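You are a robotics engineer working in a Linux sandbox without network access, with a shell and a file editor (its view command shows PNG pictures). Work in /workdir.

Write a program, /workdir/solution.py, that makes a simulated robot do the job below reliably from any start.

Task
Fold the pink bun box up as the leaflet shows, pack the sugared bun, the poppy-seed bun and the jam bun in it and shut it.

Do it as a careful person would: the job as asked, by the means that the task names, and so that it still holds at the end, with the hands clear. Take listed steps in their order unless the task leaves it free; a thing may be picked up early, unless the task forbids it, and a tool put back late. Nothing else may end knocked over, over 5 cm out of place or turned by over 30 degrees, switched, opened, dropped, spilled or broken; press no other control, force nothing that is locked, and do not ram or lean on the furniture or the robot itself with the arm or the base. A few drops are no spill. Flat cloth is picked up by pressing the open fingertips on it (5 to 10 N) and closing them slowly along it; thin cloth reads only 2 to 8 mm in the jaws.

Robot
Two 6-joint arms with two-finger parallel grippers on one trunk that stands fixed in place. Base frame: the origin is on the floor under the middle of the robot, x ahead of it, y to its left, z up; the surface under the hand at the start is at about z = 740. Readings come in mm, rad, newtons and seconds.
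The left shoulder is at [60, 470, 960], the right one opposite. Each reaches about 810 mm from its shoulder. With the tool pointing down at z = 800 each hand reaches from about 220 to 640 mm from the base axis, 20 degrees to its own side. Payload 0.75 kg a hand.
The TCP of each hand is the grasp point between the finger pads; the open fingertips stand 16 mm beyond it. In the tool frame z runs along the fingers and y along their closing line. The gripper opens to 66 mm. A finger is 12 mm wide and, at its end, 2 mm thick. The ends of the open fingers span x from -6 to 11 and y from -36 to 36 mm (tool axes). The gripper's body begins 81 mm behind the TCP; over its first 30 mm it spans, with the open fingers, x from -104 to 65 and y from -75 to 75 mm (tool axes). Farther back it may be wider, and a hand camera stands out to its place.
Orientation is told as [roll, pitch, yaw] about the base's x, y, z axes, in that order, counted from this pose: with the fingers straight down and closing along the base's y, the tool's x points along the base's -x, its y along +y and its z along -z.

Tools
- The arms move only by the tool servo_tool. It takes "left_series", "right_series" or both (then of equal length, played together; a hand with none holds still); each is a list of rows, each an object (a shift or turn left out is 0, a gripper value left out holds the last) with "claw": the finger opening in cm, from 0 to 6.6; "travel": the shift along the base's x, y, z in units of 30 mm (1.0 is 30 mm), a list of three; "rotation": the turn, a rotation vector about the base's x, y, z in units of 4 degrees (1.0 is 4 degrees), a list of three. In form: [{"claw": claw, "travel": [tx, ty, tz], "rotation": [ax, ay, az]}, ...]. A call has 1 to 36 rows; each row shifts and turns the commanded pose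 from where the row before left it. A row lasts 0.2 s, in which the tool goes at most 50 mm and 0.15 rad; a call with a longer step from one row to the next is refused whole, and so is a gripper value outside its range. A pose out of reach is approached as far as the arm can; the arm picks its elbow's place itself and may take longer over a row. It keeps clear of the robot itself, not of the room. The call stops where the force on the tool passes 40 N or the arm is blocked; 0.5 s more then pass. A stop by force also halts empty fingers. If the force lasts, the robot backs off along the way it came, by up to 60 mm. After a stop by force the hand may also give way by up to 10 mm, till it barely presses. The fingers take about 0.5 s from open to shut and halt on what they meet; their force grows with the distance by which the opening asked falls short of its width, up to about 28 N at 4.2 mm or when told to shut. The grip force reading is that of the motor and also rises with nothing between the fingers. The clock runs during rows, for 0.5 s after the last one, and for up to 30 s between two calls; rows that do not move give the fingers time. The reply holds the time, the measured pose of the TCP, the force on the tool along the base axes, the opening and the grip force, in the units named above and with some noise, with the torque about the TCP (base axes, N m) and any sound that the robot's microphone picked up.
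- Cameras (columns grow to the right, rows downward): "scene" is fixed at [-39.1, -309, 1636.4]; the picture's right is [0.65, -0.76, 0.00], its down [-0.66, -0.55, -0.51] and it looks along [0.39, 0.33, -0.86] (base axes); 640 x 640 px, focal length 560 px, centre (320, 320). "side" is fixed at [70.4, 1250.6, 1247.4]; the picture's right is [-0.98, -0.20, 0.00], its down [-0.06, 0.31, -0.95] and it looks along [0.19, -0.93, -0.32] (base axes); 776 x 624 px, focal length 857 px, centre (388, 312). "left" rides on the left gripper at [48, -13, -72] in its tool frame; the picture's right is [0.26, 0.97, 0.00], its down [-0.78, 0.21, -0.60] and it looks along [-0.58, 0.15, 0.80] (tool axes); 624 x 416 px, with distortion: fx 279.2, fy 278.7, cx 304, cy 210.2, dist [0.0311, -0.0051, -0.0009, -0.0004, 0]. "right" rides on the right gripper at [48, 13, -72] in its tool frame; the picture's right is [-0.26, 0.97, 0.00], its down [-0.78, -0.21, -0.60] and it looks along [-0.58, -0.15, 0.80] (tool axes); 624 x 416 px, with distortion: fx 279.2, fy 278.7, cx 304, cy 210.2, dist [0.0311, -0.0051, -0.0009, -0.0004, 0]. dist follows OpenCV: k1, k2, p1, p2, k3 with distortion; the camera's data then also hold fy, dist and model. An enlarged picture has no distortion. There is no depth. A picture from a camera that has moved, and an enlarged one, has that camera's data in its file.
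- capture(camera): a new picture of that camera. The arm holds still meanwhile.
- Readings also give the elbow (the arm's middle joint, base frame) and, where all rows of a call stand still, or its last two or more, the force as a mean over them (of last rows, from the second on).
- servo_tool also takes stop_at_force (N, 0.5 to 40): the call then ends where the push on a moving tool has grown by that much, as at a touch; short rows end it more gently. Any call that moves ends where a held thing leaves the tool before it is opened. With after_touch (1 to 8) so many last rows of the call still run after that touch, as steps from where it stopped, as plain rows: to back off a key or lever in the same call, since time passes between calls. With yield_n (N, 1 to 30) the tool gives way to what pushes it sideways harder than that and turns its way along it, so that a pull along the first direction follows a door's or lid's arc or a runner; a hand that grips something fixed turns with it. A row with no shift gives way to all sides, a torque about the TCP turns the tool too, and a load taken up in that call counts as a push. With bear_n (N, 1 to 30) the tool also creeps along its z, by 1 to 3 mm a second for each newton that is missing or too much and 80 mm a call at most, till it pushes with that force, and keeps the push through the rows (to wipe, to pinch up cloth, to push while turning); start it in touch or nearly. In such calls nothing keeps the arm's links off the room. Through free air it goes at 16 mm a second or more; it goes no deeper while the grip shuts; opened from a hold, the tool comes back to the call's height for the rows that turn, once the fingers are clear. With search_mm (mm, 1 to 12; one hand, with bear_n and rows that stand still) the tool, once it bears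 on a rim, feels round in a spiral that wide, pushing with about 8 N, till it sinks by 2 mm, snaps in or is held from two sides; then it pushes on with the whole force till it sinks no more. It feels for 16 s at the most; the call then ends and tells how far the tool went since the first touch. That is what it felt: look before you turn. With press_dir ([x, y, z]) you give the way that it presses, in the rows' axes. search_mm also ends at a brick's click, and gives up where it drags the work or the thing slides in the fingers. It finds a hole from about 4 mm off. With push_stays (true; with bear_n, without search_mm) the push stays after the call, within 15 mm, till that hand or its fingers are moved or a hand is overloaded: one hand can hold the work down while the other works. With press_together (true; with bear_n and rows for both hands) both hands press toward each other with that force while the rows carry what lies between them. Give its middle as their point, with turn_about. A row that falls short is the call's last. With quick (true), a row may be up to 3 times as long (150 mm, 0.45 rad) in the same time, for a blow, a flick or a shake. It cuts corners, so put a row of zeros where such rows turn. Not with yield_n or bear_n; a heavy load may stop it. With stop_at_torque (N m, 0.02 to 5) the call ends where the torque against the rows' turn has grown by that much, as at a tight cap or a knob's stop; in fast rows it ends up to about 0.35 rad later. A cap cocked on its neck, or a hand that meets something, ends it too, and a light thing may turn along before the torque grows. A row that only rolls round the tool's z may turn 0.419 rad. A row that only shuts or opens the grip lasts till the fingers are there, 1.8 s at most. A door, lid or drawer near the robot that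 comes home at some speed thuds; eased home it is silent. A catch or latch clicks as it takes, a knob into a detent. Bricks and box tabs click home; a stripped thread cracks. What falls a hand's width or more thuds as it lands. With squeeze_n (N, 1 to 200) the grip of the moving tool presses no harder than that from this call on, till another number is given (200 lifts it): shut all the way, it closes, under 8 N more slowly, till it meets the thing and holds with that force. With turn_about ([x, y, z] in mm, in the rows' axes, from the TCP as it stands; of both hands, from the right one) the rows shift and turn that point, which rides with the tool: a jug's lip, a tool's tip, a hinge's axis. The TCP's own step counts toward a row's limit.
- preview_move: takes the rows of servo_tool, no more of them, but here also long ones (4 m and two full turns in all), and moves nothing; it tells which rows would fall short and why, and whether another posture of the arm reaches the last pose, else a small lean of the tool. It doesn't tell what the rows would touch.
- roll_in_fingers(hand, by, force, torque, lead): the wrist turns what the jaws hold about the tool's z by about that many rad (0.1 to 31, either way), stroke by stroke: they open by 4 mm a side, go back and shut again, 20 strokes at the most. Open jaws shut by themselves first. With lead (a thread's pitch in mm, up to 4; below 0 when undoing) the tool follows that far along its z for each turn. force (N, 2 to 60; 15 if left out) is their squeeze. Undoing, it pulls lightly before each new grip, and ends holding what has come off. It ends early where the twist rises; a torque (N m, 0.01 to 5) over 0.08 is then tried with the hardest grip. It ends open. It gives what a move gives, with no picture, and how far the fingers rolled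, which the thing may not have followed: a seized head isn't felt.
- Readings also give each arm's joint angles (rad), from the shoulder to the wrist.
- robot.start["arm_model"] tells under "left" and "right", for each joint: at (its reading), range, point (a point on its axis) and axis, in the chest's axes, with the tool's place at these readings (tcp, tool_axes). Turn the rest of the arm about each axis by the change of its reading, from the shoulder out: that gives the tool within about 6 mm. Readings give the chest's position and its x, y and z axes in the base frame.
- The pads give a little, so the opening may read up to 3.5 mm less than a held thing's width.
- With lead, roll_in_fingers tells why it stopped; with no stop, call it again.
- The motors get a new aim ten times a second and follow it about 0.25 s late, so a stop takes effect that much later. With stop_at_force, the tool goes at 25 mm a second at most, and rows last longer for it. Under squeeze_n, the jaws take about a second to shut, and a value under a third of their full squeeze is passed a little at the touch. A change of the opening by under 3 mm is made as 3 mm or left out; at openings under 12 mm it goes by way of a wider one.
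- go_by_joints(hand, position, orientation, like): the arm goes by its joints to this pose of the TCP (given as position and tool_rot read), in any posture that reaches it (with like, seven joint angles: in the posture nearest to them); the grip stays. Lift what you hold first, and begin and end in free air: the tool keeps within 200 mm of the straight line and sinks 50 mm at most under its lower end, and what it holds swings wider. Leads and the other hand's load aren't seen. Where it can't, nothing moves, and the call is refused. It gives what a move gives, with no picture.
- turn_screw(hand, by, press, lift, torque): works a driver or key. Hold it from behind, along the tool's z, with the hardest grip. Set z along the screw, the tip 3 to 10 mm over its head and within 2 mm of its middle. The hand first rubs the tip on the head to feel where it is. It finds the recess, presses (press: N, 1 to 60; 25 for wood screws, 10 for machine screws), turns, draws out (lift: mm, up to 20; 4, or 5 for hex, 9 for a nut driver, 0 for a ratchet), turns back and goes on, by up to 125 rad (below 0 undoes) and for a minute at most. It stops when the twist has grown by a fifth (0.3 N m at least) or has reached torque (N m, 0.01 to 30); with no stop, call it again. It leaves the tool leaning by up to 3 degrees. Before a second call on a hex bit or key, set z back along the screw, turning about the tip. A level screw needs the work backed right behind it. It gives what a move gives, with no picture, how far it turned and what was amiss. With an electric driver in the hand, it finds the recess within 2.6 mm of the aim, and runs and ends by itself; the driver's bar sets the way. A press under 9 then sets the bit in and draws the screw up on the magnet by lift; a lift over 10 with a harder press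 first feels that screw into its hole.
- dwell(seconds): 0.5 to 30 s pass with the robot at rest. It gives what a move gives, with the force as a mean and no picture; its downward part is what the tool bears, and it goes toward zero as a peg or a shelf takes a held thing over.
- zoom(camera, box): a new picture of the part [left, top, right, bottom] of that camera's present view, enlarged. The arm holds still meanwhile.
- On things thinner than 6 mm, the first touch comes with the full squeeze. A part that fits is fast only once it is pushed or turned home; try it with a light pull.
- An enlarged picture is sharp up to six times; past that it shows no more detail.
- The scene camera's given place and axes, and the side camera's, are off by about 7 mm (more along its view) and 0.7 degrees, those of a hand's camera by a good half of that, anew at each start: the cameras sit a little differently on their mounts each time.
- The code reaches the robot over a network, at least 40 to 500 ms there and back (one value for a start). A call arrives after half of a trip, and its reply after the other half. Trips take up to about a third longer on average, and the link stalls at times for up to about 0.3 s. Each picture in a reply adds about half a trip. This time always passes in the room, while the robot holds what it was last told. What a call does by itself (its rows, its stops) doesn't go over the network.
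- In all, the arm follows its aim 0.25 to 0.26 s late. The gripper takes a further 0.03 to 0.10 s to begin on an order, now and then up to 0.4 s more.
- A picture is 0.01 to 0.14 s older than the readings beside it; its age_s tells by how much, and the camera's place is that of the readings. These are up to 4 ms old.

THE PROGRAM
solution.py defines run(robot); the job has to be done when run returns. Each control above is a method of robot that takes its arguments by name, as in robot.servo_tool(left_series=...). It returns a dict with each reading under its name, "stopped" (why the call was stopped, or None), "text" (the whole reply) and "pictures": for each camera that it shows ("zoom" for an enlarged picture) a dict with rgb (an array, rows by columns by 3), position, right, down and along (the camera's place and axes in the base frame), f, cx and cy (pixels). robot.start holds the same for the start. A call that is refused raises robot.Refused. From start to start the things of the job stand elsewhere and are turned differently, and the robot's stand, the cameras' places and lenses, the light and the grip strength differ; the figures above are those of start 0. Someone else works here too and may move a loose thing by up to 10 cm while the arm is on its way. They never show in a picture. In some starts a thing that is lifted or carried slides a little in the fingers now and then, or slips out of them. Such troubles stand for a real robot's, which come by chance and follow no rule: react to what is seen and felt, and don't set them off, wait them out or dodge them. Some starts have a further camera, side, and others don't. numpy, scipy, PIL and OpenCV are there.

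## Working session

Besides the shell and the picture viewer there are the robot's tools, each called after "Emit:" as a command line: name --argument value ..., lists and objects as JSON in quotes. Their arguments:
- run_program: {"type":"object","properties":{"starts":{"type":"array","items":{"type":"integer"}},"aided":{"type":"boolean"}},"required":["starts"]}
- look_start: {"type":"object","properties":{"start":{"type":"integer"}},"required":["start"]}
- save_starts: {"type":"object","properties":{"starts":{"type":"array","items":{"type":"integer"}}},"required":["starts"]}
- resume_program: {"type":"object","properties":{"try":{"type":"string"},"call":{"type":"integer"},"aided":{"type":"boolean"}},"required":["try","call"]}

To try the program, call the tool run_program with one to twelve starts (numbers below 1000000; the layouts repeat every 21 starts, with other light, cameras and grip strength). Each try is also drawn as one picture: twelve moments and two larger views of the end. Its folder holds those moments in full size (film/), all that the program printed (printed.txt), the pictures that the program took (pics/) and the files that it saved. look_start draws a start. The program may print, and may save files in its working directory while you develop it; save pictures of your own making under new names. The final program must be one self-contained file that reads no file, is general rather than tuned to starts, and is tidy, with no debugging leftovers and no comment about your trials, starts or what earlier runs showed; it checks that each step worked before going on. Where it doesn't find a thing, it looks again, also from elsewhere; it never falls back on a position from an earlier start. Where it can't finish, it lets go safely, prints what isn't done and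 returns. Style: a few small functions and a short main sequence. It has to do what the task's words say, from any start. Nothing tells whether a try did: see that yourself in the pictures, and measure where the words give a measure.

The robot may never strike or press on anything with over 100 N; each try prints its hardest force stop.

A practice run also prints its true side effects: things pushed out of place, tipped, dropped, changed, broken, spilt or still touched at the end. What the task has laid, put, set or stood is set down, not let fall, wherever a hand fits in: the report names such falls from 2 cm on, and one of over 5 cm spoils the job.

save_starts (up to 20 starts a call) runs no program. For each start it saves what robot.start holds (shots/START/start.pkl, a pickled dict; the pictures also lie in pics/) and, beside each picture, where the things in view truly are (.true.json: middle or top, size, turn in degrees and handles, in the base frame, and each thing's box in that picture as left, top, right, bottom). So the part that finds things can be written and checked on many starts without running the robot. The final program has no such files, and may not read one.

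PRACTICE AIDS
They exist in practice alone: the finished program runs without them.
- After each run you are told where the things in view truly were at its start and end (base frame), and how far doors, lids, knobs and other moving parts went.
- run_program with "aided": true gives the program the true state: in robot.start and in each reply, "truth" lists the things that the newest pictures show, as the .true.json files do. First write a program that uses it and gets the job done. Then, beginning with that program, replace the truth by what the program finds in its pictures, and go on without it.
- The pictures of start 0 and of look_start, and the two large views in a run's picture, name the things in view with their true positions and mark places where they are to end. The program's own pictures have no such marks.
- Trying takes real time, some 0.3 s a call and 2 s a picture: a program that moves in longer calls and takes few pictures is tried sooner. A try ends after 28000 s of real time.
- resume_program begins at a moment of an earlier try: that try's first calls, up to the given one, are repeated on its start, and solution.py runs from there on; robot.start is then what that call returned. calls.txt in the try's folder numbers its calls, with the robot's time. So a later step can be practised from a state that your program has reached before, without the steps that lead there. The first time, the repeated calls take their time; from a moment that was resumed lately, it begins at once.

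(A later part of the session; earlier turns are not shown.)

```bash
cd /workdir; wc -l dev/*.py | tail -40; cat dev/rig.py
```

```text
    20 dev/e9.py
   349 dev/eye.py
    29 dev/feas.py
    71 dev/geo.py
    16 dev/kin0.py
     7 dev/lay.py
    97 dev/lib0.py
   223 dev/lid.py
    17 dev/lockstat.py
   121 dev/main.py
     3 dev/off.py
   299 dev/ops.py
    10 dev/ovl.py
    25 dev/park.py
    14 dev/pinstat.py
    23 dev/plan.py
   291 dev/rig.py
    17 dev/s1.py
    21 dev/s2.py
    29 dev/s3.py
    12 dev/s4.py
    44 dev/s5.py
    37 dev/s6.py
   103 dev/s7.py
    14 dev/s7_b.py
   113 dev/s7_old.py
     8 dev/sub.py
    18 dev/t1.py
    21 dev/t2.py
    27 dev/t3.py
    45 dev/t4.py
    17 dev/t5.py
    16 dev/t6.py
    26 dev/t7.py
     7 dev/t8.py
     9 dev/t9.py
    19 dev/top.py
    72 dev/vis0.py
   104 dev/x0.py
  3171 total


# ---------------------------------------------------------------- moving about the box

OTHER = {'left': 'right', 'right': 'left'}
READY = {name: vec(270, 400 * side, 1020) for name, side in SIDES.items()}
ASIDE = {name: vec(10, 700 * side, 1020) for name, side in SIDES.items()}
LOOKOUTS = {'left': [(290, 220, 1000)], 'right': [(290, -220, 1000), (430, -220, 1000), (330, -350, 1000), (270, -60, 1020)]}


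class Rig:
    """The hands and the eyes, with the moves that all steps share."""

    def __init__(self, robot):
        self.robot, self.hands = robot, Hands(robot)
        self.arms, self.move, self.eyes = self.hands.arms, self.hands.move, Eyes(self.hands)
        self.platter = self.flat_place = self.packing_place = self.trouble = None
        self.locked = set()

    @property
    def box(self):
        return self.eyes.box

    def drawn_in(self, name, pose):
        """The pose, brought toward the shoulder as far as the arm needs it."""
        arm = self.arms[name]
        inward = unit((arm.shoulder - pose.tip) * [1, 1, 0])
        return next((pose.moved(inward * far) for far in range(0, 200, 10) if arm.reaches([pose.moved(inward * far)])), pose)

    def above(self, name, pose):
        """The pose raised clear of the box's highest edge."""
        return self.drawn_in(name, pose.moved(UP * max(0, self.box.surface()[:, 2].max() + 30 - pose.tip[2])))

    def travel(self, name, pose, back=70, then=()):
        """Go to a pose from above and along the fingers, in a posture that suits the poses to follow."""
        way = [self.above(name, pose.drawn_back(back)), pose.drawn_back(back), pose]
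        posture = self.arms[name].posture([*way, *then], 0)
        if posture is None:
            raise Trouble(f'the {name} hand cannot reach its work')
        self.rise(name)
        self.hands.place(name, way[0], posture)
        self.hands.settle({name: way}, step=30)

    def approach(self, name, pose, back=70, then=()):
        self.travel(name, pose, back, then)
        self.locate(name)

    def rise(self, name, claw=None):
        """Bring a hand to where it can go anywhere by its joints."""
        goal = self.arms[name].goal
        if np.allclose(goal.tip, ASIDE[name]):
            self.hands.place(name, Pose(READY[name], DOWNWARD))
        else:
            self.move({name: self.above(name, goal).moved(claw=claw)}, step=40)

    def station(self, name, tip):
        """Take a free hand to a place high over the table, fingers down and open."""
        if not np.allclose(self.arms[name].goal.tip, tip):
            self.rise(name, 66)
            self.hands.place(name, Pose(tip, DOWNWARD))

    def let_go(self, name, claw=34, back=90):
        """Take the push off, open the fingers if they are shut, and draw them out."""
        goal = self.arms[name].goal
        if goal.push.any():
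            self.move({name: goal.moved()})
        if goal.claw < 10:
            self.hands.grip(name, max(claw, self.arms[name].width + 8))
        if goal.tip[2] < self.box.surface()[:, 2].max() + 25:
            goal = self.arms[name].goal
            self.move({name: [goal.drawn_back(3), self.drawn_in(name, goal.drawn_back(back))]})

    def park(self, *names):
        """Take the hands off the box and out of the scene camera's view."""
        for name in sorted(names, key=lambda name: self.arms[name].goal.claw < 20):
            if not np.allclose(self.arms[name].goal.tip, ASIDE[name]):
                self.let_go(name)
                self.station(name, READY[name])
                self.station(name, ASIDE[name])

    def first_in_reach(self, name, paths):
        """The index of the first of the paths that the arm can follow."""
        for index, path in enumerate(paths):
            if self.arms[name].reaches([path[0].drawn_back(70), *path]):
                return index
        raise Trouble(f'the {name} hand cannot reach its work')

    def look(self, name):
        return self.eyes.track(self.eyes.shoot(name))

    def locate(self, name):
        """Look at the box from a hand and from afar, and search for it if it is not where it was."""
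        before, pictures = self.box.place, []
        for camera in (name, 'scene'):
            pictures.append(self.eyes.shoot(camera))
            if self.eyes.track(pictures[-1]):
                return
        self.eyes.search(pictures, 112, 40)
        if not any([self.eyes.track(picture) for picture in pictures[::-1]]):
            raise Trouble('the box is not to be seen')
        if (np.abs(self.box.place - before) > (15, 15, 8)).any():
            raise Trouble('the box was moved')

    def check(self, name, crease, expected, least):
        """See that a crease has stayed folded."""
        self.eyes.expect(crease, expected, 7)
        self.eyes.loosen(2, 1)
        pictures = [self.eyes.shoot(camera) for camera in dict.fromkeys((name, 'scene'))]
        self.eyes.gauge(pictures, crease)
        if not any([self.eyes.track(picture) for picture in pictures]) or self.box.angles[crease] < least:
            raise Trouble(f'the {crease} does not stay folded')

    def review(self, creases):
        """Find the box and some of its folds afresh."""
        self.station('left', vec(*LOOKOUTS['left'][0]))
        pictures = [self.eyes.shoot('left'), self.eyes.shoot('scene')]
        self.eyes.loosen(8, 4)
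        if not any([self.eyes.track(picture) for picture in pictures]):
            self.eyes.search(pictures, 112, 40)
        for crease in creases * 2:
            self.eyes.expect(crease, self.box.angles[crease], 6)
            self.eyes.gauge(pictures, crease)
        self.eyes.loosen(4, 2)
        self.locate('left')
        self.park('left')


def survey(rig):
    """Find the blank, and look at it from several sides with each hand to learn where the hands truly are."""
    eyes = rig.eyes
    eyes.x[PLACE] = 380, 150, 0
    for name in SIDES:
        rig.station(name, vec(*LOOKOUTS[name][0]))
    pictures = [eyes.shoot(camera) for camera in ('left', 'right', 'scene')]
    if not all([eyes.find_fingers(picture, 66) for picture in pictures[:2]]):
        raise Trouble('the hand cameras do not show the fingers')
    eyes.search(pictures, 256, 64)
    if not any([eyes.track(picture) for picture in pictures]):
        raise Trouble('the blank is not to be seen')
    for name in SIDES:
        rig.park(OTHER[name])
        look_around(rig, name)
    rig.platter = Platter(list(find_buns(rig, BUN_PLACES).values()))
    ahead = np.clip(rig.box.surface()[:, 0].min() + 60, 353, 360)
    rig.flat_place = roomiest(rig, [(ahead, y, 0) for y in np.linspace(176 + (ahead - 353) * 0.7, 210, 8)], ())
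    rig.packing_place = roomiest(rig, [(345, 50, 0), (341, 58, 0), (338, 66, 0)], UPRIGHT)


def look_around(rig, name):
    arm, seen = rig.arms[name], 0
    for x, y, height, swing, lean in ((-90, 0, 170, -25, 10), (-40, 90, 110, -60, 0), (-60, -60, 90, 3, 25),
                                      (-100, 20, 60, -25, 0), (60, 40, 130, -35, -15)):
        spot = vec(max(rig.box.place[0], 340) + x, rig.box.place[1] + y * arm.side, TABLE + height)
        out = unit((spot - arm.shoulder) * [1, 1, 0])
        views = [Pose(spot - out * back, about(np.cross(out, UP), lean + min(back / 4, 20)) @ about(UP, swing * arm.side) @ DOWNWARD, 66)
                 for back in range(0, 400, 20)]
        view = next((view for view in views if arm.reaches([arm.goal, arm.goal.toward(view, 0.5), view])), None)
        if view:
            rig.move({name: view}, step=45, turn=8)
            seen += rig.look(name)
    if seen < 3:
        raise Trouble(f'the {name} hand does not see the blank')


UPRIGHT = ('front', 'back', 'right outer', 'right top', 'right inner', 'right front ear', 'right back ear')


def roomiest(rig, places, upright):
    """The first place at which the box keeps well clear of the platter, or else the one with the most room."""
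    angles = {crease: 90 * (crease in upright) for crease in CREASES}
    return vec(*max(places, key=lambda place: min(33, rig.platter.gap(Box(place, angles).surface()))))


def pressing(box, name, u, v, swing=0):
    """The pose in which a hand presses on the flat card, leaning to its own side."""
    inward = between(-SIDES[name] * box.v, box.u, swing)
    return Pose(box.at(u, v * SIDES[name], CARD + 2.7), aim(between(-UP, inward, 33), inward), 14)


def hold(rig, name, u):
    """Press the base on the table."""
    poses = [[pressing(rig.box, name, u, *spot)] for spot in ((76, 0), (86, 0), (92, 8), (94, 18))]
    pose, = poses[rig.first_in_reach(name, poses)]
    rig.travel(name, pose.moved(UP * 6))
    rig.move({name: pose.moved(push=-UP * 26)}, step=3)


DRAG_SPOTS = [(30, 84, 0), (30, 84, -25), (30, 84, 25), (30, 135, 0), (20, 135, 25), (0, 200, 0), (0, 200, 25), (-30, 205, 35),
              (30, 0, 0), (30, 0, -25)]


def pull_clear(rig):
    """Where the platter lies on the blank, the right hand holds it while the left pulls the blank from under it."""
    platter, box = rig.platter, rig.box
    depth = -platter.gap(box.surface())
    if depth < 10:
        return
    away = platter.across * np.sign(platter.across @ (box.origin - platter.middle))
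    spot = platter.middle - away * 30 - platter.along * 42 - UP * BUN_HEIGHT / 2
    stop = Pose(spot, aim(between(-UP, away, 15), platter.along), 14)
    rig.travel('right', stop.moved(UP * 8))
    rig.move({'right': stop.moved(push=-UP * 12)}, step=3)
    paths = [[pose, pose.moved(away * (depth + 30))] for pose in (pressing(box, 'left', *spot) for spot in DRAG_SPOTS)]
    first, last = paths[rig.first_in_reach('left', paths)]
    rig.travel('left', first.moved(UP * 6), then=[last])
    rig.move({'left': [first.moved(push=-UP * 10), last.moved(push=away * 6 - UP * 10)]}, step=4)
    rig.eyes.forget(PLACE, vec(10, 10, 6), box.place + last.tip - first.tip)
    rig.park(*SIDES)
    rig.review([])
    if platter.gap(rig.box.surface()) < 0:
        raise Trouble('the blank does not come out from under the platter')


def drag(rig, place, push=7):
    """Slide the blank to a place with a hand on either end."""
    start, spots = rig.box, {}
    for name in SIDES:
        paths = [[pressing(box, name, *spot) for box in (start, Box(place, start.angles))] for spot in DRAG_SPOTS]
        choice = rig.first_in_reach(name, paths)
        spots[name] = DRAG_SPOTS[choice]
        rig.approach(name, paths[choice][0].drawn_back(70), 0, paths[choice])

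    def poses(where, height, force):
        return {name: pressing(Box(where, start.angles), name, *spot).moved(UP * height, push=-UP * force)
                for name, spot in spots.items()}

    def line():
        left, right = (arm.pose().tip for arm in rig.arms.values())
        return (left + right) / 2, np.degrees(np.arctan2(*(left - right)[1::-1]))

    start = rig.box
    rig.hands.settle(poses(start.place, 6, 0))
    rig.move(poses(start.place, 0, push), step=3)
    (middle, heading), reached, target = line(), start.place, place
    for _ in range(3):
        way = [poses(reached + (target - reached) * k / 6, 0, push) for k in range(7)]
        pulls = {name: unit(way[-1][name].tip - way[0][name].tip) * push * 0.5 for name in spots}
        rig.move({name: [step[name].moved(push=pulls[name] - UP * push) for step in way[1:]] for name in spots}, step=8, turn=2)
        now, turn = line()[0], line()[1] - heading
        reached = np.r_[(now + about(UP, turn) @ (start.origin - middle))[:2], start.place[2] + turn]
        rig.eyes.forget(PLACE, vec(8, 8, 4), reached)
        target = target + (place - reached) * 0.8
        if (np.abs(place - reached) < (5, 5, 2)).all() or not all(
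                rig.arms[name].reaches([pose]) for name, pose in poses(target, 0, 0).items()):
            break
    rig.move(poses(reached, 8, 0))
    rig.move({name: pose.drawn_back(90) for name, pose in poses(reached, 8, 0).items()})
    for name in SIDES:
        rig.locate(name)
    rig.park(*SIDES)


def wall_grip(box, wall, claw):
    """The pose in which a hand has the standing front wall or a locked side wall between its fingers."""
    if wall == 'front':
        return Pose(box.at(-53, 58, 37), aim(between(between(box.u, -UP, 91), -box.v, 33), -box.v), claw)
    return Pose(box.at(-12, 102.8 * SIDES[wall], 42), aim(between(-UP, box.u, 15), -box.u), claw)


def take_wall(rig, name, wall, push=0):
    rig.approach(name, wall_grip(rig.box, wall, 50).drawn_back(50), 30)
    pose = wall_grip(rig.box, wall, 42)
    rig.hands.settle({name: pose})
    rig.hands.grip(name, 0)
    rig.move({name: pose.moved(claw=0, push=-UP * push)})
    if wall == 'front':
        rig.eyes.expect('front', 90, 1.5)


def carry(rig, place):
    """Slide the box to a place by a wall, with the left hand if that reaches."""
    wall = min(rig.locked, default='front')
    ends = [wall_grip(box, wall, 0).drawn_back(far) for far in (80, 0) for box in (rig.box, Box(place, rig.box.angles))]
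    name = 'left' if wall != 'right' or rig.arms['left'].reaches(ends) else 'right'
    take_wall(rig, name, wall)
    start = rig.box
    path = [wall_grip(Box(start.place + (place - start.place) * k / 4, start.angles), wall, 0) for k in range(1, 5)]
    rig.hands.settle({name: path}, step=10, turn=3)
    rig.eyes.forget(PLACE, vec(4, 4, 3), place)
    rig.let_go(name, 40, 70)
    rig.locate(name)
    rig.park(name)


def arrange(rig, slide, place, within):
    """Bring the box to a working place, unless it is near enough. After trouble it has to be nearer."""
    for share in (0.5 if rig.trouble else 1, 1, 1, 1, 1):
        if (np.abs(rig.box.place - place) < vec(*within) * share).all():
            return
        slide(rig, place)
    raise Trouble('the box does not slide into place')
```

```bash
cd /workdir; cat dev/core.py dev/main.py
```

```text
from functools import partial
from itertools import product

import cv2
import numpy as np
from scipy.ndimage import map_coordinates
from scipy.spatial.transform import Rotation

# Lengths are in mm, forces in N; angles are in degrees except for joints and rotation vectors.

TABLE = 740.0
UP = np.array([0.0, 0.0, 1.0])
DOWNWARD = np.diag([-1.0, 1.0, -1.0])


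class Trouble(Exception):
    """A step cannot be done or did not work."""


def vec(*values):
    return np.array(values, float)


def unit(v):
    return v / (np.linalg.norm(v, axis=-1, keepdims=True) + 1e-12)


def rotation(v):
    return cv2.Rodrigues(np.asarray(v, float))[0]


def rotvec(R):
    return Rotation.from_matrix(R).as_rotvec()


def about(axis, degrees):
    return rotation(axis * np.radians(degrees))


def sind(degrees):
    return np.sin(np.radians(degrees))


def cosd(degrees):
    return np.cos(np.radians(degrees))


def between(a, b, degrees):
    """The direction that lies so many degrees from a toward b, the two being square to each other."""
    return a * cosd(degrees) + b * sind(degrees)


def aim(fingers, bulk):
    """The tool's axes for fingers that point one way, with the hand's bulky side toward another."""
    z = unit(fingers)
    x = unit(z * (bulk @ z) - bulk)
    return np.array([x, np.cross(z, x), z]).T


# ---------------------------------------------------------------- arms

LINKS = np.array([[0, 0, 0], [59.55, 0, 299.7], [0, 0, 200], [0, 0, 100], [0, 0, 104.7], [0, 0, 95]])
JOINT_LOW = vec(-3.0, -1.78, 0.1, -3.0, -1.8, -3.0)
JOINT_HIGH = vec(3.0, 1.2, 3.05, 3.0, 2.15, 3.0)
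RELAXED = vec(0, 0, 1.5, 0, 1.5, 0)
STIFFNESS = vec(65, 280, 250, 50, 75, 25)
TIP_X, TIP_Z = 3.8, 15.0
CLAW_STEP = 3.3
# The hand as blocks (low and high corner) in the tool's axes, from the point between the fingertips.
HAND = np.array([[[-11, -41, -14], [8, 41, 0]], [[-23, -52, -40], [14, 52, -14]], [[-34, -60, -86], [24, 60, -40]],
                 [[-32, -78, -115], [22, 78, -86]], [[22, -26, -107], [57, 26, -82]], [[-130, -26, -152], [-80, 26, -112]],
                 [[-60, -32, -240], [20, 32, -115]]], float)
HAND_CORNERS = np.array([corner for block in HAND for corner in product(*block.T)])
STAND_FRONT, STAND_TOP = 156, 884


class Pose:
    """Where the point between the fingertips is to be, with the opening and the push to exert."""

    def __init__(self, tip, R, claw=None, push=(0, 0, 0)):
        self.tip, self.R, self.claw, self.push = np.array(tip, float), R, claw, np.array(push, float)

    def moved(self, shift=(0, 0, 0), claw=None, push=(0, 0, 0)):
        return Pose(self.tip + shift, self.R, self.claw if claw is None else claw, push)

    def drawn_back(self, distance):
        return self.moved(-self.R[:, 2] * distance)

    def toward(self, other, part):
        R = rotation(rotvec(other.R @ self.R.T) * part) @ self.R
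        claw = None if None in (self.claw, other.claw) else self.claw + (other.claw - self.claw) * part
        return Pose(self.tip + (other.tip - self.tip) * part, R, claw, self.push + (other.push - self.push) * part)

    def angle_to(self, other):
        return np.degrees(np.linalg.norm(rotvec(other.R @ self.R.T)))

    def clearance(self, points):
        local = (points - self.tip) @ self.R
        return min(np.linalg.norm(local - np.clip(local, *block), axis=1).min() for block in HAND)

    def meets_stand(self):
        x, _, z = (self.tip + HAND_CORNERS @ self.R.T).T
        return ((x < STAND_FRONT) & (z < STAND_TOP)).any()


class Arm:
    """Kinematics of one arm, the errors of its readings, and the give of its joints."""

    def __init__(self, name, reply):
        self.name, self.side = name, 1 if name == 'left' else -1
        self.shoulder = vec(60, 470 * self.side, 960.2)
        self.axes = np.array([[0, 0, -1], [0, 1, 0], [0, 1, 0], [0, 0, -1], [0, 1, 0], [0, 0, -1]], float)
        self.axes[:, 2] *= self.side
        self.error = np.zeros((3, 6))
        self.bias = np.zeros(6)
        self.read(reply)
        self.aim = self.forward(self.q + self.sag(self.q))[:2]
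        self.goal = self.pose()

    def read(self, reply):
        R = Rotation.from_euler('xyz', reply[self.name + '_tool_rot']).as_matrix() @ DOWNWARD
        self.reading = np.array(reply[self.name + '_position']), R
        joints = np.delete(reply[self.name + '_joint angles'], 2)
        p, Q, J = self.forward(joints)[:3]
        miss = np.r_[(self.reading[0] - p) / 1000, rotvec(R @ Q.T) * 0.1]
        J = J * vec(1, 1, 1, 0.1, 0.1, 0.1)[:, None]
        self.q = joints + np.linalg.solve(J.T @ J + 0.01 * np.eye(6), J.T @ miss)
        self.width = reply[self.name + '_width']
        self.force = np.array(reply.get(self.name + '_mean force', reply[self.name + '_wrist_force']))

    def forward(self, q):
        p, R, points, axes = self.shoulder, np.eye(3), [], []
        for axis, angle, link in zip(self.axes, q, LINKS):
            points.append(p)
            axes.append(R @ axis)
            R = R @ rotation(axis * angle)
            p = p + R @ link
        points, axes = np.array(points), np.array(axes)
        return p, R, np.vstack([np.cross(axes, p - points).T / 1000, axes.T]), points

    def inverse(self, p, R, near):
        wrist = p - R[:, 2] * (LINKS[4, 2] + LINKS[5, 2]) - self.shoulder
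        far, upper, fore = np.linalg.norm(wrist), np.linalg.norm(LINKS[1]), LINKS[2, 2] + LINKS[3, 2]
        if not 100 < far < upper + fore - 1:
            raise Trouble(f'a pose is out of the {self.name} arm\'s reach')
        heading, slope = np.arctan2(wrist[1], wrist[0]), np.arctan2(np.hypot(*wrist[:2]), wrist[2])
        lift = slope - np.arccos((upper ** 2 + far ** 2 - fore ** 2) / (2 * upper * far))
        lift -= np.arctan2(LINKS[1, 0], LINKS[1, 2])
        dip = slope + np.arccos((fore ** 2 + far ** 2 - upper ** 2) / (2 * fore * far))
        M = (rotation([0, 0, heading]) @ rotation([0, dip, 0])).T @ R
        a, b, c = np.arctan2(M[1, 2], M[0, 2]), np.arccos(np.clip(M[2, 2], -1, 1)), np.arctan2(M[2, 1], -M[2, 0])
        options = np.array([[heading, lift, dip - lift, a, b, c], [heading, lift, dip - lift, a + np.pi, -b, c + np.pi]])
        options[:, [0, 3, 5]] *= -self.side
        options = near + (options - near + np.pi) % (2 * np.pi) - np.pi
        return options[np.argmin(np.abs(options - near).sum(1))]

    def weight(self, q):
        """Torque of the links' weight about each joint, in N m."""
        p, R, J, points = self.forward(q)
        centres = [(points[1] + points[2]) / 2, (points[2] + points[4]) / 2, points[4] * 0.45 + p * 0.55 - R[:, 0] * 12]
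        torque = np.zeros(6)
        for centre, newtons, last in zip(centres, (7.8, 7.8, 8.8), (2, 3, 6)):
            torque[:last] += (np.cross(centre - points, -UP) * J[3:].T).sum(1)[:last] * newtons / 1000
        return torque

    def sag(self, q):
        return self.bias - self.weight(q) * vec(0, 2.1, 3.0, 8, 10, 0) / 1000

    def friction(self, q):
        return (vec(3.5, 3.5, 3.5, 3, 2.5, 5) + np.abs(self.weight(q)) * vec(0, 1.25, 1.6, 0, 0, 0)) / 1000

    def correction(self, q, error=None):
        """Shift and turn from the tool's pose as read to its true one."""
        error = self.error if error is None else error
        p, _, J, _ = self.forward(q)
        twist = J @ error[0] + np.r_[error[1, 3:] + np.cross(error[1, :3], p - self.shoulder) / 1000, error[1, :3]]
        return twist[:3], rotation(twist[3:] / 1000)

    def pose(self):
        shift, turn = self.correction(self.q)
        R = turn @ self.reading[1]
        return Pose(self.reading[0] + shift + R @ vec(TIP_X, 0, TIP_Z), R, self.width)

    def lag(self):
        return np.linalg.norm(self.pose().tip - self.goal.tip)

    def joints_for(self, pose, near):
        tcp = pose.tip - pose.R @ vec(TIP_X, 0, TIP_Z)
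        q = near
        for _ in range(2):
            shift, turn = self.correction(q)
            q = self.inverse(tcp - shift, turn.T @ pose.R, near)
        if (q < JOINT_LOW).any() or (q > JOINT_HIGH).any():
            raise Trouble(f'a pose is beyond the {self.name} arm\'s joints')
        return q

    def posture(self, poses, spare=8):
        """Joints at the first pose from which the arm can follow all the poses with a little to spare, or None."""
        if any(pose.meets_stand() for pose in poses):
            return None
        poses = [pose.moved(unit(pose.tip - self.shoulder) * spare) for pose in poses]
        for flipped in (False, True):
            try:
                q = self.inverse(poses[0].tip, poses[0].R, RELAXED)
                if flipped:
                    q = (q * vec(1, 1, 1, 1, -1, 1) + vec(1, 1, 1, 2, 1, 2) * np.pi) % (2 * np.pi) - np.pi
                first = q = self.joints_for(poses[0], q)
                for before, pose in zip(poses, poses[1:]):
                    for part in np.linspace(0, 1, 3 + int(before.angle_to(pose) / 12))[1:]:
                        q = self.joints_for(before.toward(pose, part), q)
                return first
            except Trouble:
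                continue
        return None

    def reaches(self, poses):
        return self.posture(poses) is not None

    def rows(self, poses):
        """Servo rows through the poses, led ahead by what friction, weight and the push take away."""
        rows, q, lead = [], self.q, np.zeros(6)
        for pose in poses + [poses[-1], None]:
            if pose is None:
                pose, lead = poses[-1], lead * 0
            ahead = self.joints_for(pose, q)
            lead = np.where(np.abs(ahead - q) > 4e-4, np.sign(ahead - q), lead)
            q = ahead
            load = self.forward(q)[2][:3].T @ pose.push / STIFFNESS
            p, R = self.forward(q + lead * self.friction(q) + self.sag(q) + load)[:2]
            rows.append((p, R))
        claws = [poses[-1].claw] * 3
        for pose in poses[-2::-1]:
            near_start = abs(pose.claw - self.goal.claw) < CLAW_STEP
            claws.append(claws[-1] if abs(pose.claw - claws[-1]) < CLAW_STEP else self.goal.claw if near_start else pose.claw)
        self.goal, self.goal_q = poses[-1], q
        return [(*row, claw) for row, claw in zip(rows, claws[::-1])]


class Hands:
    """Moves both arms along paths of poses."""

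    def __init__(self, robot):
        self.robot = robot
        self.arms = {name: Arm(name, robot.start) for name in ('left', 'right')}
        self.clicked = False

    def take(self, reply):
        for arm in self.arms.values():
            arm.read(reply)
        self.clicked |= 'click' in reply['text'].lower()
        return reply

    def place(self, name, pose, near=RELAXED):
        """Go by the joints, which also makes the commanded pose known."""
        arm = self.arms[name]
        q = arm.joints_for(pose, near)
        p, R = arm.forward(q + arm.sag(q))[:2]
        angles = Rotation.from_matrix(R @ DOWNWARD).as_euler('xyz')
        self.take(self.robot.go_by_joints(hand=name, position=p.tolist(), orientation=angles.tolist(),
                                          like=np.insert(q, 2, 0).tolist()))
        arm.aim, arm.goal = (p, R), pose.moved(claw=arm.goal.claw)

    def sample(self, paths, step, turn):
        """Cut paths with equally many poses into steps that both hands take together."""
        last = {name: self.arms[name].goal for name in paths}
        steps = {name: [] for name in paths}
        for i in range(max(map(len, paths.values()))):
            ahead = {name: path[min(i, len(path) - 1)] for name, path in paths.items()}
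            count = 1
            for name, pose in ahead.items():
                pose = ahead[name] = pose.moved(claw=last[name].claw if pose.claw is None else None, push=pose.push)
                count = max(count, np.linalg.norm(pose.tip - last[name].tip) / step, pose.angle_to(last[name]) / turn,
                            abs(pose.claw - last[name].claw) / 22, np.linalg.norm(pose.push - last[name].push) / 5)
            count = int(np.ceil(count - 1e-6))
            for name, pose in ahead.items():
                steps[name] += [last[name].toward(pose, (k + 1) / count) for k in range(count)]
            last = ahead
        return steps

    def move(self, paths, step=25, turn=6, may_stop=False, **options):
        """Follow the paths, given by hand as a pose or a list of poses."""
        paths = {name: path if isinstance(path, list) else [path] for name, path in paths.items()}
        aims = {name: self.arms[name].rows(poses) for name, poses in self.sample(paths, step, turn).items()}
        series = {name: [] for name in aims}
        for row in zip(*aims.values()):
            shifts = [(p - self.arms[name].aim[0], rotvec(R @ self.arms[name].aim[1].T))
                      for name, (p, R, _) in zip(aims, row)]
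            parts = int(max(max(np.linalg.norm(d) / 49, np.linalg.norm(w) / 0.147) for d, w in shifts)) + 1
            for name, (p, R, claw), (d, w) in zip(aims, row, shifts):
                series[name] += [{'travel': (d / 30 / parts).tolist(), 'rotation': (np.degrees(w) / 4 / parts).tolist(),
                                  'claw': float(np.clip(claw / 10, 0, 6.6))}] * parts
                self.arms[name].aim = p, R
        for i in range(0, len(next(iter(series.values()))), 36):
            stopped = self.play({name: rows[i:i + 36] for name, rows in series.items()}, **options)
            if stopped and may_stop:
                return
            if stopped:
                raise Trouble(stopped)

    def play(self, series, **options):
        """Send rows to the arms. Gives the reason if they were not played out."""
        reply = self.take(self.robot.servo_tool(**{name + '_series': rows for name, rows in series.items()}, **options))
        stopped = reply['stopped'] or ('an arm cannot go where it has to' if 'out of reach' in reply['text'] else None)
        for arm in self.arms.values() if stopped else ():
            arm.aim, arm.goal = arm.forward(arm.q + arm.sag(arm.q))[:2], arm.pose().moved(claw=arm.goal.claw)
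        return stopped

    def grip(self, name, claw, squeeze=200):
        self.arms[name].goal.claw = claw
        self.play({name: [{'claw': claw / 10}]}, squeeze_n=squeeze)

    def wait(self, seconds):
        self.take(self.robot.dwell(seconds=seconds))

    def settle(self, paths, within=1.0, **options):
        """Move through free air, then creep up on the last poses until the readings agree."""
        self.move(paths, **options)
        for _ in range(4):
            off = {name: self.arms[name].goal for name in paths if self.arms[name].lag() > within}
            if not off:
                break
            for name in off:
                arm = self.arms[name]
                arm.bias += np.clip(arm.goal_q - arm.q, -0.01, 0.01) * 0.35
            self.move(off)


# ---------------------------------------------------------------- the job

FIRST_EDGES = ['right inner', 'right back ear', 'front', 'left back ear']


def lift_edges(rig):
    pull_clear(rig)
    for crease in FIRST_EDGES:
        if not raised(rig.box, crease):
            arrange(rig, drag, rig.flat_place, (6, 6, 3) if crease == FIRST_EDGES[0] else (15, 30, 8))
            pinch_up(rig, crease)


def fold_front(rig):
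    arrange(rig, drag, rig.flat_place, (25, 30, 12))
    sweep_over(rig, 'left', 'front', 158, 8, SWEEP_LEANS)
    for side in SIDES:
        rig.eyes.expect(f'{side} front ear', -12, 3)
    rig.check('left', 'front', 88, 68)


def steady_box(rig, side):
    """Put the box where the work on one of its sides can be done; the left side is worked with the right wall held."""
    if side == 'right':
        arrange(rig, carry, np.maximum(rig.flat_place, (360, 196, 0)), (17, 14, 6))
    else:
        arrange(rig, carry, rig.packing_place, (12, 12, 6))
        take_wall(rig, 'right', 'right', 18)


def fold_back_ear(rig, side):
    steady_box(rig, 'right')
    sweep_over(rig, side, f'{side} back ear', 163, 1, SWEEP_LEANS[2:])
    rig.check(side, f'{side} back ear', 90, 68)


def fold_front_ear(rig, side):
    steady_box(rig, side)
    if side == 'right':
        take_wall(rig, 'left', 'front', 10)
    roll_ear(rig, side)


def crease_side(rig, side):
    steady_box(rig, side)
    pinch_up(rig, f'{side} inner')
    if side == 'right':
        hold(rig, 'left', 8)
    if rig.box.angles[f'{side} inner'] < 65:
        crease_inner(rig, side)
    crease_outer(rig, side)


def close_side(rig, side):
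    steady_box(rig, side)
    if side == 'right':
        raise_back(rig)
    lock_wall(rig, side)


def shut_lid(rig):
    arrange(rig, carry, rig.packing_place, (15, 15, 7))
    if rig.box.angles['left wing'] < 60:
        fold_wings(rig)
    else:
        take_right_wing(rig, rig.box.angles['lid'], 0)
    lead_tuck_in(rig)
    press_lid(rig)


def steps():
    """Each step: what it does, how, and the creases that it works on."""
    yield 'find the blank and the buns', survey, None
    yield 'lift the edges of the flaps', lift_edges, FIRST_EDGES
    yield 'fold the front wall up', fold_front, ['front']
    for side in SIDES:
        yield f'fold the {side} back ear in', partial(fold_back_ear, side=side), [f'{side} back ear']
    for side, also in (('right', ['back']), ('left', [])):
        wall = [f'{side} outer', f'{side} inner']
        yield f'fold the {side} front ear in', partial(fold_front_ear, side=side), [f'{side} front ear']
        yield f'crease the {side} side', partial(crease_side, side=side), wall
        yield f'lock the {side} wall', partial(close_side, side=side), [*also, *wall, f'{side} top']
    for kind in BUN_PLACES:
        yield f'pack the {kind} bun', partial(pack_bun, kind=kind), []
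    yield 'shut the lid', shut_lid, ['lid', 'tuck', 'left wing', 'right wing']


def withdraw(rig):
    """Get both hands clear, whatever they were doing."""
    for name in (*SIDES, *SIDES):
        try:
            rig.park(name)
        except (Trouble, rig.robot.Refused):
            continue


def attempt(rig, step, creases):
    """Do a step; after trouble, withdraw, look at the box afresh and try again. Tells whether it worked."""
    rig.trouble = None
    for _ in range(5):
        try:
            if rig.trouble and creases is not None:
                rig.review(creases)
            step(rig)
            rig.park(*SIDES)
            return True
        except (Trouble, rig.robot.Refused) as trouble:
            rig.trouble = trouble
            withdraw(rig)
    return False


def run(robot):
    rig, job = Rig(robot), list(steps())
    for index, (_, step, creases) in enumerate(job):
        if not attempt(rig, step, creases):
            print(f'Stopped: {rig.trouble}. Not done: ' + ', '.join(text for text, *_ in job[index:]) + '.')
            return
    print('The box is folded, packed and shut.')
```

```bash
cd /workdir; cat dev/eye.py
```

```text
# ---------------------------------------------------------------- the box

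# The blank's own frame: u runs from the front wall to the lid, v to the left.
# Each panel: parent, a point of its crease, the way it extends from there, and its outline (for v >= 0).
MIDDLE_PANELS = {
    'base': (None, (0, 0), (1, 0), [(53.5, 0), (53.5, 105.7), (-53.5, 105.7), (-53.5, 0)]),
    'front': ('base', (-53.5, 0), (-1, 0), [(-53.5, 0), (-53.5, 103.5), (-114.7, 103.5), (-114.7, 10.6), (-111, 9.9),
                                            (-107.3, 7.5), (-104.9, 4), (-104.1, 0)]),
    'back': ('base', (53.5, 0), (1, 0), [(115.4, 0), (115.4, 103.5), (53.5, 103.5), (53.5, 0)]),
    'lid': ('back', (115.4, 0), (1, 0), [(220, 0), (220, 98), (115.4, 98), (115.4, 0)]),
    'tuck': ('lid', (220, 0), (1, 0), [(276, 0), (276, 73), (274.4, 80.5), (269.5, 87), (262.5, 91.3), (255, 93),
                                       (220, 93), (220, 0)]),
}
SIDE_PANELS = {
    'wing': ('lid', 98, [(215, 98), (195.5, 150.6), (162.3, 150.6), (149, 142.6), (137.5, 133.5), (128.2, 123.5),
                         (121.8, 113.5), (118.9, 106), (117, 98)]),
    'back ear': ('back', 103.5, [(113.4, 103.5), (112, 126.5), (97.5, 151.8), (61, 151.8), (55.3, 148.5), (55.3, 103.5)]),
    'front ear': ('front', 103.5, [(-55.3, 103.5), (-55.3, 148.5), (-61, 151.8), (-97.5, 151.8), (-112, 126.5),
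                                   (-113.4, 103.5)]),
    'outer': ('base', 105.7, [(53.8, 105.7), (53.8, 167.8), (-53.8, 167.8), (-53.8, 105.7)]),
    'top': ('outer', 167.8, [(51, 167.8), (51, 172.9), (-51, 172.9), (-51, 167.8)]),
    'inner': ('top', 172.9, [(50.8, 172.9), (48, 231), (38, 231), (36.5, 232.8), (20, 232.8), (18, 231), (-18, 231),
                             (-20, 232.8), (-36.5, 232.8), (-38, 231), (-48, 231), (-50.8, 172.9)]),
}
SIDES = {'left': 1, 'right': -1}
CARD = 1.8


def panel_table():
    panels = {name: (parent, vec(*at, 0), vec(*out, 0), np.array(half + [(u, -v) for u, v in half[-2:0:-1]], float))
              for name, (parent, at, out, half) in MIDDLE_PANELS.items()}
    for side, s in SIDES.items():
        for name, (parent, v, outline) in SIDE_PANELS.items():
            parent = parent if parent in MIDDLE_PANELS else f'{side} {parent}'
            panels[f'{side} {name}'] = parent, vec(0, v * s, 0), vec(0, s, 0), (np.array(outline) * [1, s])[::s]
    return panels


PANELS = panel_table()
NAMES = list(PANELS)
CREASES = NAMES[1:]


def outline_samples(spacing=4.0):
    """Points along all panels' outlines: their panel, place and outward direction."""
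    samples = []
    for index, (_, _, _, outline) in enumerate(PANELS.values()):
        for a, b in zip(outline, np.roll(outline, -1, 0)):
            count = max(1, int(np.linalg.norm(b - a) / spacing))
            out = unit(vec(b[1] - a[1], a[0] - b[0], 0))
            samples += [(index, np.r_[a + (b - a) * (k + 0.5) / count, 0], out) for k in range(count)]
    return [np.array(column) for column in zip(*samples)]


def panel_masks():
    masks = np.zeros((len(PANELS), 600, 600), np.uint8)
    for mask, (_, _, _, outline) in zip(masks, PANELS.values()):
        cv2.fillPoly(mask, [np.round((outline + 300) * 8).astype(np.int32)], 1, shift=3)
    return masks.astype(bool)


EDGE_PANEL, EDGE_POINT, EDGE_OUT = outline_samples()
MASKS = panel_masks()
FACE_CELLS = np.argwhere(MASKS[:, ::12, ::12])
FACE_PANEL, FACE_POINT = FACE_CELLS[:, 0], (FACE_CELLS[:, ::-1] * 12.0 - 300) * [1, 1, 0]


class Box:
    """The box at a place (x, y, heading) with its creases folded by the given angles."""

    def __init__(self, place, angles):
        self.place, self.angles = np.array(place, float), dict(angles)
        self.R, self.origin = about(UP, place[2]), vec(place[0], place[1], TABLE)
        self.u, self.v = self.R[:, 0], self.R[:, 1]
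        frames = {'base': (self.R, self.origin + UP * CARD / 2)}
        for name in CREASES:
            parent, at, out, _ = PANELS[name]
            turn, (R, p) = rotation(vec(out[1], -out[0], 0) * np.radians(self.angles[name])), frames[parent]
            frames[name] = R @ turn, p + R @ (at - turn @ at)
        self.turns, self.shifts = (np.array(column) for column in zip(*frames.values()))

    def at(self, u, v, height=0.0):
        return self.origin + self.R @ vec(u, v, height)

    def on(self, panel, u, v, off=0.0):
        index = NAMES.index(panel)
        return self.shifts[index] + self.turns[index] @ vec(u, v, off)

    def folded(self, angles):
        return Box(self.place, {**self.angles, **angles})

    def points(self, panels, flat):
        return np.einsum('nij,nj->ni', self.turns[panels], flat) + self.shifts[panels]

    def surface(self):
        return np.vstack([self.points(EDGE_PANEL, EDGE_POINT), self.points(FACE_PANEL, FACE_POINT)])

    def hits(self, eye, rays):
        """The nearest panel that each ray meets, or -1."""
        eyes, rays = np.einsum('kji,kj->ki', self.turns, eye - self.shifts), rays @ self.turns
        far = -eyes[:, None, 2] / np.where(np.abs(rays[..., 2]) > 1e-9, rays[..., 2], 1e-9)
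        cell = np.clip(eyes[:, None, :2] + rays[..., :2] * far[..., None] + 300.5, 0, 599).astype(int)
        far = np.where(MASKS[np.arange(len(PANELS))[:, None], cell[..., 1], cell[..., 0]] & (far > 0), far, np.inf)
        return np.where(np.isfinite(far.min(0)), far.argmin(0), -1)


# ---------------------------------------------------------------- seeing

class Picture:
    """A picture with its lens, the camera's place as told, and maps of what is pink and what is the robot."""

    def __init__(self, data, camera, arm=None):
        self.camera, self.rgb = camera, data['rgb']
        self.f, self.centre = vec(data['f'], data.get('fy', data['f'])), vec(data['cx'], data['cy'])
        self.dist = np.array(data.get('dist', [0] * 5), float)
        U, _, V = np.linalg.svd(np.array([data['right'], data['down'], data['along']]).T)
        self.told = np.array(data['position'], float), U @ V
        self.q, self.reading = (arm.q, arm.reading) if arm else (None, None)
        self.colour = cv2.GaussianBlur(self.rgb.astype(np.float32), (0, 0), 0.7)
        self.grey = self.colour.mean(2)
        self.pink = (self.colour[..., 0] - self.colour[..., 1]) / (self.grey + 15)
        dark = ((self.grey < 58) & (self.pink < 0.2)).astype(np.uint8)
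        self.dark = cv2.dilate(cv2.morphologyEx(dark, cv2.MORPH_OPEN, np.ones((4, 4))), np.ones((3, 3)))
        self.card = np.pad(np.where(self.dark, 0, np.where(self.pink > 0.13, 1.5, -0.5)), 1)

    def project(self, points, view):
        d = (points - view[0]) @ view[1]
        x, y = np.moveaxis(d[..., :2] / np.maximum(d[..., 2:], 10), -1, 0)
        k1, k2, p1, p2, _ = self.dist
        r = np.minimum(x * x + y * y, 3)
        gain = 1 + k1 * r + k2 * r * r
        return self.centre + self.f * np.stack([x * gain + 2 * p1 * x * y + p2 * (r + 2 * x * x),
                                                y * gain + p1 * (r + 2 * y * y) + 2 * p2 * x * y], -1)

    def rays(self, pixels, view):
        K = np.array([[self.f[0], 0, self.centre[0]], [0, self.f[1], self.centre[1]], [0, 0, 1]])
        flat = cv2.undistortPoints(np.asarray(pixels, float).reshape(-1, 1, 2), K, self.dist)[:, 0]
        return unit(np.c_[flat, np.ones(len(flat))] @ view[1].T)

    def shows_card(self, points, view):
        """For each point: above 0 where the picture is pink, below 0 where it is not, 0 where the robot hides it."""
        cell = np.clip(self.project(points, view) + 1.5, 0, vec(*self.card.shape[::-1]) - 1).astype(int)
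        return self.card[cell[..., 1], cell[..., 0]]

    def across(self, points, along, outward, view):
        """Where edge points show, and the outward normals of their edges in the picture."""
        pixels = self.project(points, view)
        normals = unit(self.project(points + along, view) - pixels)[:, ::-1] * [1, -1]
        return pixels, normals * np.sign(((self.project(points + outward, view) - pixels) * normals).sum(1))[:, None]

    def steps(self, image, pixels, normals, span):
        """How much the image falls at each half pixel along the normals, and where the robot is in the way."""
        offsets = np.arange(-span - 3, span + 3.01, 0.5)
        where = np.moveaxis((pixels[:, None] + normals[:, None] * offsets[:, None])[..., ::-1], -1, 0)
        kernel = -np.exp(-(np.arange(-6, 7) / 3) ** 2 / 2) * np.arange(-6, 7)
        fall = cv2.filter2D(map_coordinates(image, where, order=1, mode='nearest'), -1, kernel[None] / kernel[:6].sum())
        hidden = cv2.dilate(map_coordinates(self.dark, where, order=0, cval=1), np.ones((1, 13)))
        return offsets[6:-6], fall[:, 6:-6], hidden[:, 6:-6] > 0


def strongest(offsets, strength):
    """The offset and height of each row's peak, the nearer ones preferred."""
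    best = np.clip(np.argmax(strength * (1 - 0.5 * (offsets / offsets[-1]) ** 2), 1), 1, len(offsets) - 2)
    a, b, c = (strength[np.arange(len(best)), best + k] for k in (-1, 0, 1))
    return offsets[best] + 0.25 * np.clip((a - c) / np.minimum(a - 2 * b + c, -1e-6), -2, 2), b


def finger_edges(width):
    """Points on the edges of the two fingers in the tool's frame, with directions along and out of them."""
    edges = []
    for s in (1, -1):
        inner, outer = vec(-1.07, s * width / 2, 16), vec(8.7, s * (width / 2 + 2.3), 16)
        edges += [(inner + vec(k, 0, 0), vec(1, 0, 0), vec(0, -s, 1)) for k in np.linspace(1.5, 8.3, 5)]
        for start, along, out in ((inner, vec(-0.359, s * 0.098, -1), vec(-1, -s, 0)),
                                  (outer, vec(0.201, s * 0.43, -1), vec(1, s * 0.3, 0))):
            edges += [(start + along * k, along, out) for k in np.linspace(2, 30, 10)]
    return [np.array(column) for column in zip(*edges)]


# One estimate holds the errors of both arms and the scene camera, the present picture's own error, and the box.
ERRORS = {'left': slice(0, 18), 'right': slice(18, 36), 'scene': slice(36, 42)}
SHAKE, PLACE, FOLDS = slice(42, 48), slice(48, 51), slice(51, 67)
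ARM_DOUBT = [25] * 6 + [8, 8, 8, 4, 4, 4] + [5, 5, 5, 4, 4, 4]


class Eyes:
    """Keeps the estimate up to date from the edges seen in pictures."""

    def __init__(self, hands):
        self.hands, self.robot = hands, hands.robot
        self.x = np.zeros(67)
        self.P = np.diag(vec(*ARM_DOUBT, *ARM_DOUBT, 12, 12, 12, 8, 8, 12, *[1] * 6, 10, 10, 3, *[0.3] * 16) ** 2)

    @property
    def box(self):
        return self.box_of(self.x)

    @staticmethod
    def box_of(x):
        return Box(x[PLACE], zip(CREASES, x[FOLDS]))

    def forget(self, part, doubt, value=None):
        self.P[part, :] = self.P[:, part] = 0
        index = np.arange(len(self.x))[part]
        self.P[index, index] = np.square(doubt)
        if value is not None:
            self.x[part] = value

    def expect(self, crease, angle, doubt):
        self.forget(FOLDS.start + CREASES.index(crease), doubt, angle)

    def loosen(self, shift, turn):
        self.P[PLACE, PLACE] += np.diag(vec(shift, shift, turn) ** 2)

    def shoot(self, camera):
        return Picture(self.robot.capture(camera=camera)['pictures'][camera], camera, self.hands.arms.get(camera))

    def view(self, picture, x=None, mount_only=False):
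        """The true place and axes of the picture's camera."""
        x = self.x if x is None else x
        error, (p, R) = x[ERRORS[picture.camera]].reshape(-1, 6), picture.told
        own = error[-1] + (0 if mount_only else x[SHAKE])
        p, R = p + R @ own[3:], R @ rotation(own[:3] / 1000)
        if picture.q is None or mount_only:
            return p, R
        shift, turn = self.hands.arms[picture.camera].correction(picture.q, error)
        return picture.reading[0] + shift + turn @ (p - picture.reading[0]), turn @ R

    def fit(self, match, free, spans):
        """Bring the estimate into line with matched edges. Gives it, its covariance and the remaining misses."""
        x, free = self.x.copy(), np.concatenate([np.arange(len(self.x))[part] for part in free])
        for span in spans:
            misses = match(x, span)
            miss, J = misses(x), []
            for i in free:
                J.append((misses(x + 0.1 * (np.arange(len(x)) == i)) - miss) / 0.1)
            J, noise = np.array(J).T, 0.6 + span / 4
            target, step = J @ (x - self.x)[free] - miss, (x - self.x)[free]
            for _ in range(6):
                weight = 1 / (noise ** 2 + (target - J @ step) ** 2 * 2) / 2
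                H = J.T @ (J * weight[:, None])
                gain = self.P[:, free] @ np.linalg.inv(np.eye(len(free)) + H @ self.P[np.ix_(free, free)])
                x = self.x + gain @ (J.T @ (weight * target))
                step = (x - self.x)[free]
        P = self.P - gain @ H @ self.P[free]
        return x, (P + P.T) / 2, target - J @ step

    def adopt(self, x, P):
        self.x, self.P = x, P
        for name, arm in self.hands.arms.items():
            arm.error = x[ERRORS[name]].reshape(3, 6)

    def find_fingers(self, picture, width):
        """The outline of the fingers tells how the camera sits on the hand."""
        p, R = picture.reading
        points, along, out = (column @ R.T for column in finger_edges(width))

        def match(x, span):
            pixels, normals = picture.across(points + p, along, out, self.view(picture, x, True))
            offsets, fall, _ = picture.steps(np.minimum(picture.grey, 150), pixels, normals, span)
            found, height = strongest(offsets, -fall)
            seen, targets = height > 8, pixels + normals * found[:, None]
            return lambda y: ((picture.project(points + p, self.view(picture, y, True)) - targets) * normals).sum(1)[seen]

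        mount = ERRORS[picture.camera].stop
        x, P, miss = self.fit(match, [slice(mount - 6, mount)], (30, 20, 10, 5, 3, 3))
        if (np.abs(miss) < 1).sum() < 30:
            return False
        self.adopt(x, P)
        return True

    def outline(self, picture, x):
        """The box's edge points that stand against the background, on whichever face lies outermost."""
        box, view = self.box_of(x), self.view(picture, x)
        turns = box.turns[EDGE_PANEL]
        points, out = box.points(EDGE_PANEL, EDGE_POINT), np.einsum('nij,nj->ni', turns, EDGE_OUT)
        pixels, normals = picture.across(points, np.cross(turns[..., 2], out), out, view)
        face = np.sign(((picture.project(points + turns[..., 2], view) - pixels) * normals).sum(1))
        keep = np.flatnonzero(((pixels > 0) & (pixels < picture.grey.shape[::-1])).all(1) & ((points - view[0]) @ view[1][:, 2] > 30))
        if len(keep):
            margin = (1.5 + 1.5 * picture.f[0] / np.linalg.norm(points - view[0], axis=1))[keep, None] * normals[keep]
            inside, beyond = (box.hits(view[0], picture.rays(pixels[keep] + k * margin, view)) for k in (-1, 1))
            keep = keep[(inside == EDGE_PANEL[keep]) & (beyond < 0)]
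        flat = EDGE_POINT[keep] + face[keep, None] * UP * CARD / 2
        return EDGE_PANEL[keep], flat, picture.project(box.points(EDGE_PANEL[keep], flat), view), normals[keep]

    def track(self, picture, spans=(24, 16, 10, 6, 3, 3)):
        """Fit the box's outline. Tells whether enough of it was found where it should be."""
        self.forget(SHAKE, vec(1.5, 1.5, 1.5, 0.4, 0.4, 0.4), 0)
        self.shown = self.stray = 0

        def match(x, span):
            panels, flat, pixels, normals = self.outline(picture, x)
            if not len(panels):
                return lambda y: np.zeros(1)
            self.stray = (map_coordinates(picture.card, (pixels + normals * 5 + 1).T[::-1], order=0) > 0).sum()
            offsets, fall, hidden = picture.steps(picture.pink, pixels, normals, span)
            found, height = strongest(offsets, fall * ~hidden)
            free = ~hidden[:, len(offsets) // 2]
            seen, self.shown = free & (height > 0.08), free.sum()
            panels, flat, targets, normals = panels[seen], flat[seen], (pixels + normals * found[:, None])[seen], normals[seen]
            return lambda y: ((picture.project(self.box_of(y).points(panels, flat), self.view(picture, y)) - targets) * normals).sum(1)

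        x, P, miss = self.fit(match, [ERRORS[picture.camera], SHAKE, PLACE, FOLDS], spans)
        self.good = (np.abs(miss) < 1.5).sum()
        if self.good < max(30, self.shown * (0.6 if self.stray > 0.08 * self.good else 0.4)):
            return False
        self.adopt(x, P)
        return True

    def search(self, pictures, reach, turn):
        """Try the box, folded as it is, at all places within reach of the estimate, and keep the best."""
        box, probes = self.box, []
        for picture in pictures:
            view = self.view(picture)
            points = np.vstack([box.points(EDGE_PANEL, EDGE_POINT + EDGE_OUT * k)[::7] for k in (-14, 14)])
            points = points[points[:, 2] > TABLE - 2]
            expected = np.where(box.hits(view[0], points - view[0]) >= 0, 1, -1)
            probes.append((picture, view, (points - box.origin) @ box.R, expected))
        best = box.place
        for reach, step, turn, notch in ((reach, 16, turn, 8), (16, 4, 8, 2)):
            shifts = np.mgrid[-reach:reach + 1:step, -reach:reach + 1:step, 0:1].reshape(3, -1).T + vec(*best[:2], TABLE)
            scores = {}
            for heading in best[2] + np.arange(-turn, turn + 1, notch):
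                score = 0
                for picture, view, points, expected in probes:
                    score = score + picture.shows_card(shifts[:, None] + points @ about(UP, heading).T, view) @ expected
                scores[(*shifts[score.argmax(), :2], heading)] = score.max()
            best = vec(*max(scores, key=scores.get))
        self.forget(PLACE, vec(12, 12, 4), best)

    def gauge(self, pictures, crease):
        """Try all angles of a crease against what is pink; the present estimate has the benefit of the doubt."""
        box = self.box
        angles = box.angles[crease] + np.arange(-168, 169, 8)
        angles = angles[(angles > -8) & (angles < 128)]
        boxes = [box.folded({crease: angle}) for angle in angles]
        moving = np.flatnonzero(np.abs(boxes[0].turns - boxes[-1].turns).sum((1, 2))[EDGE_PANEL] > 0.1)
        moving = moving[::len(moving) // 20]
        points = np.vstack([each.points(EDGE_PANEL[moving], (EDGE_POINT - EDGE_OUT * 6)[moving]) for each in boxes])
        score = -np.abs(angles - box.angles[crease]) / 4
        for picture in pictures:
            view = self.view(picture)
            seen = picture.shows_card(points, view)
            score += [seen[each.hits(view[0], points - view[0]) >= 0].sum() for each in boxes]
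        if abs(angles[score.argmax()] - box.angles[crease]) > 10:
            self.expect(crease, angles[score.argmax()], 8)
```

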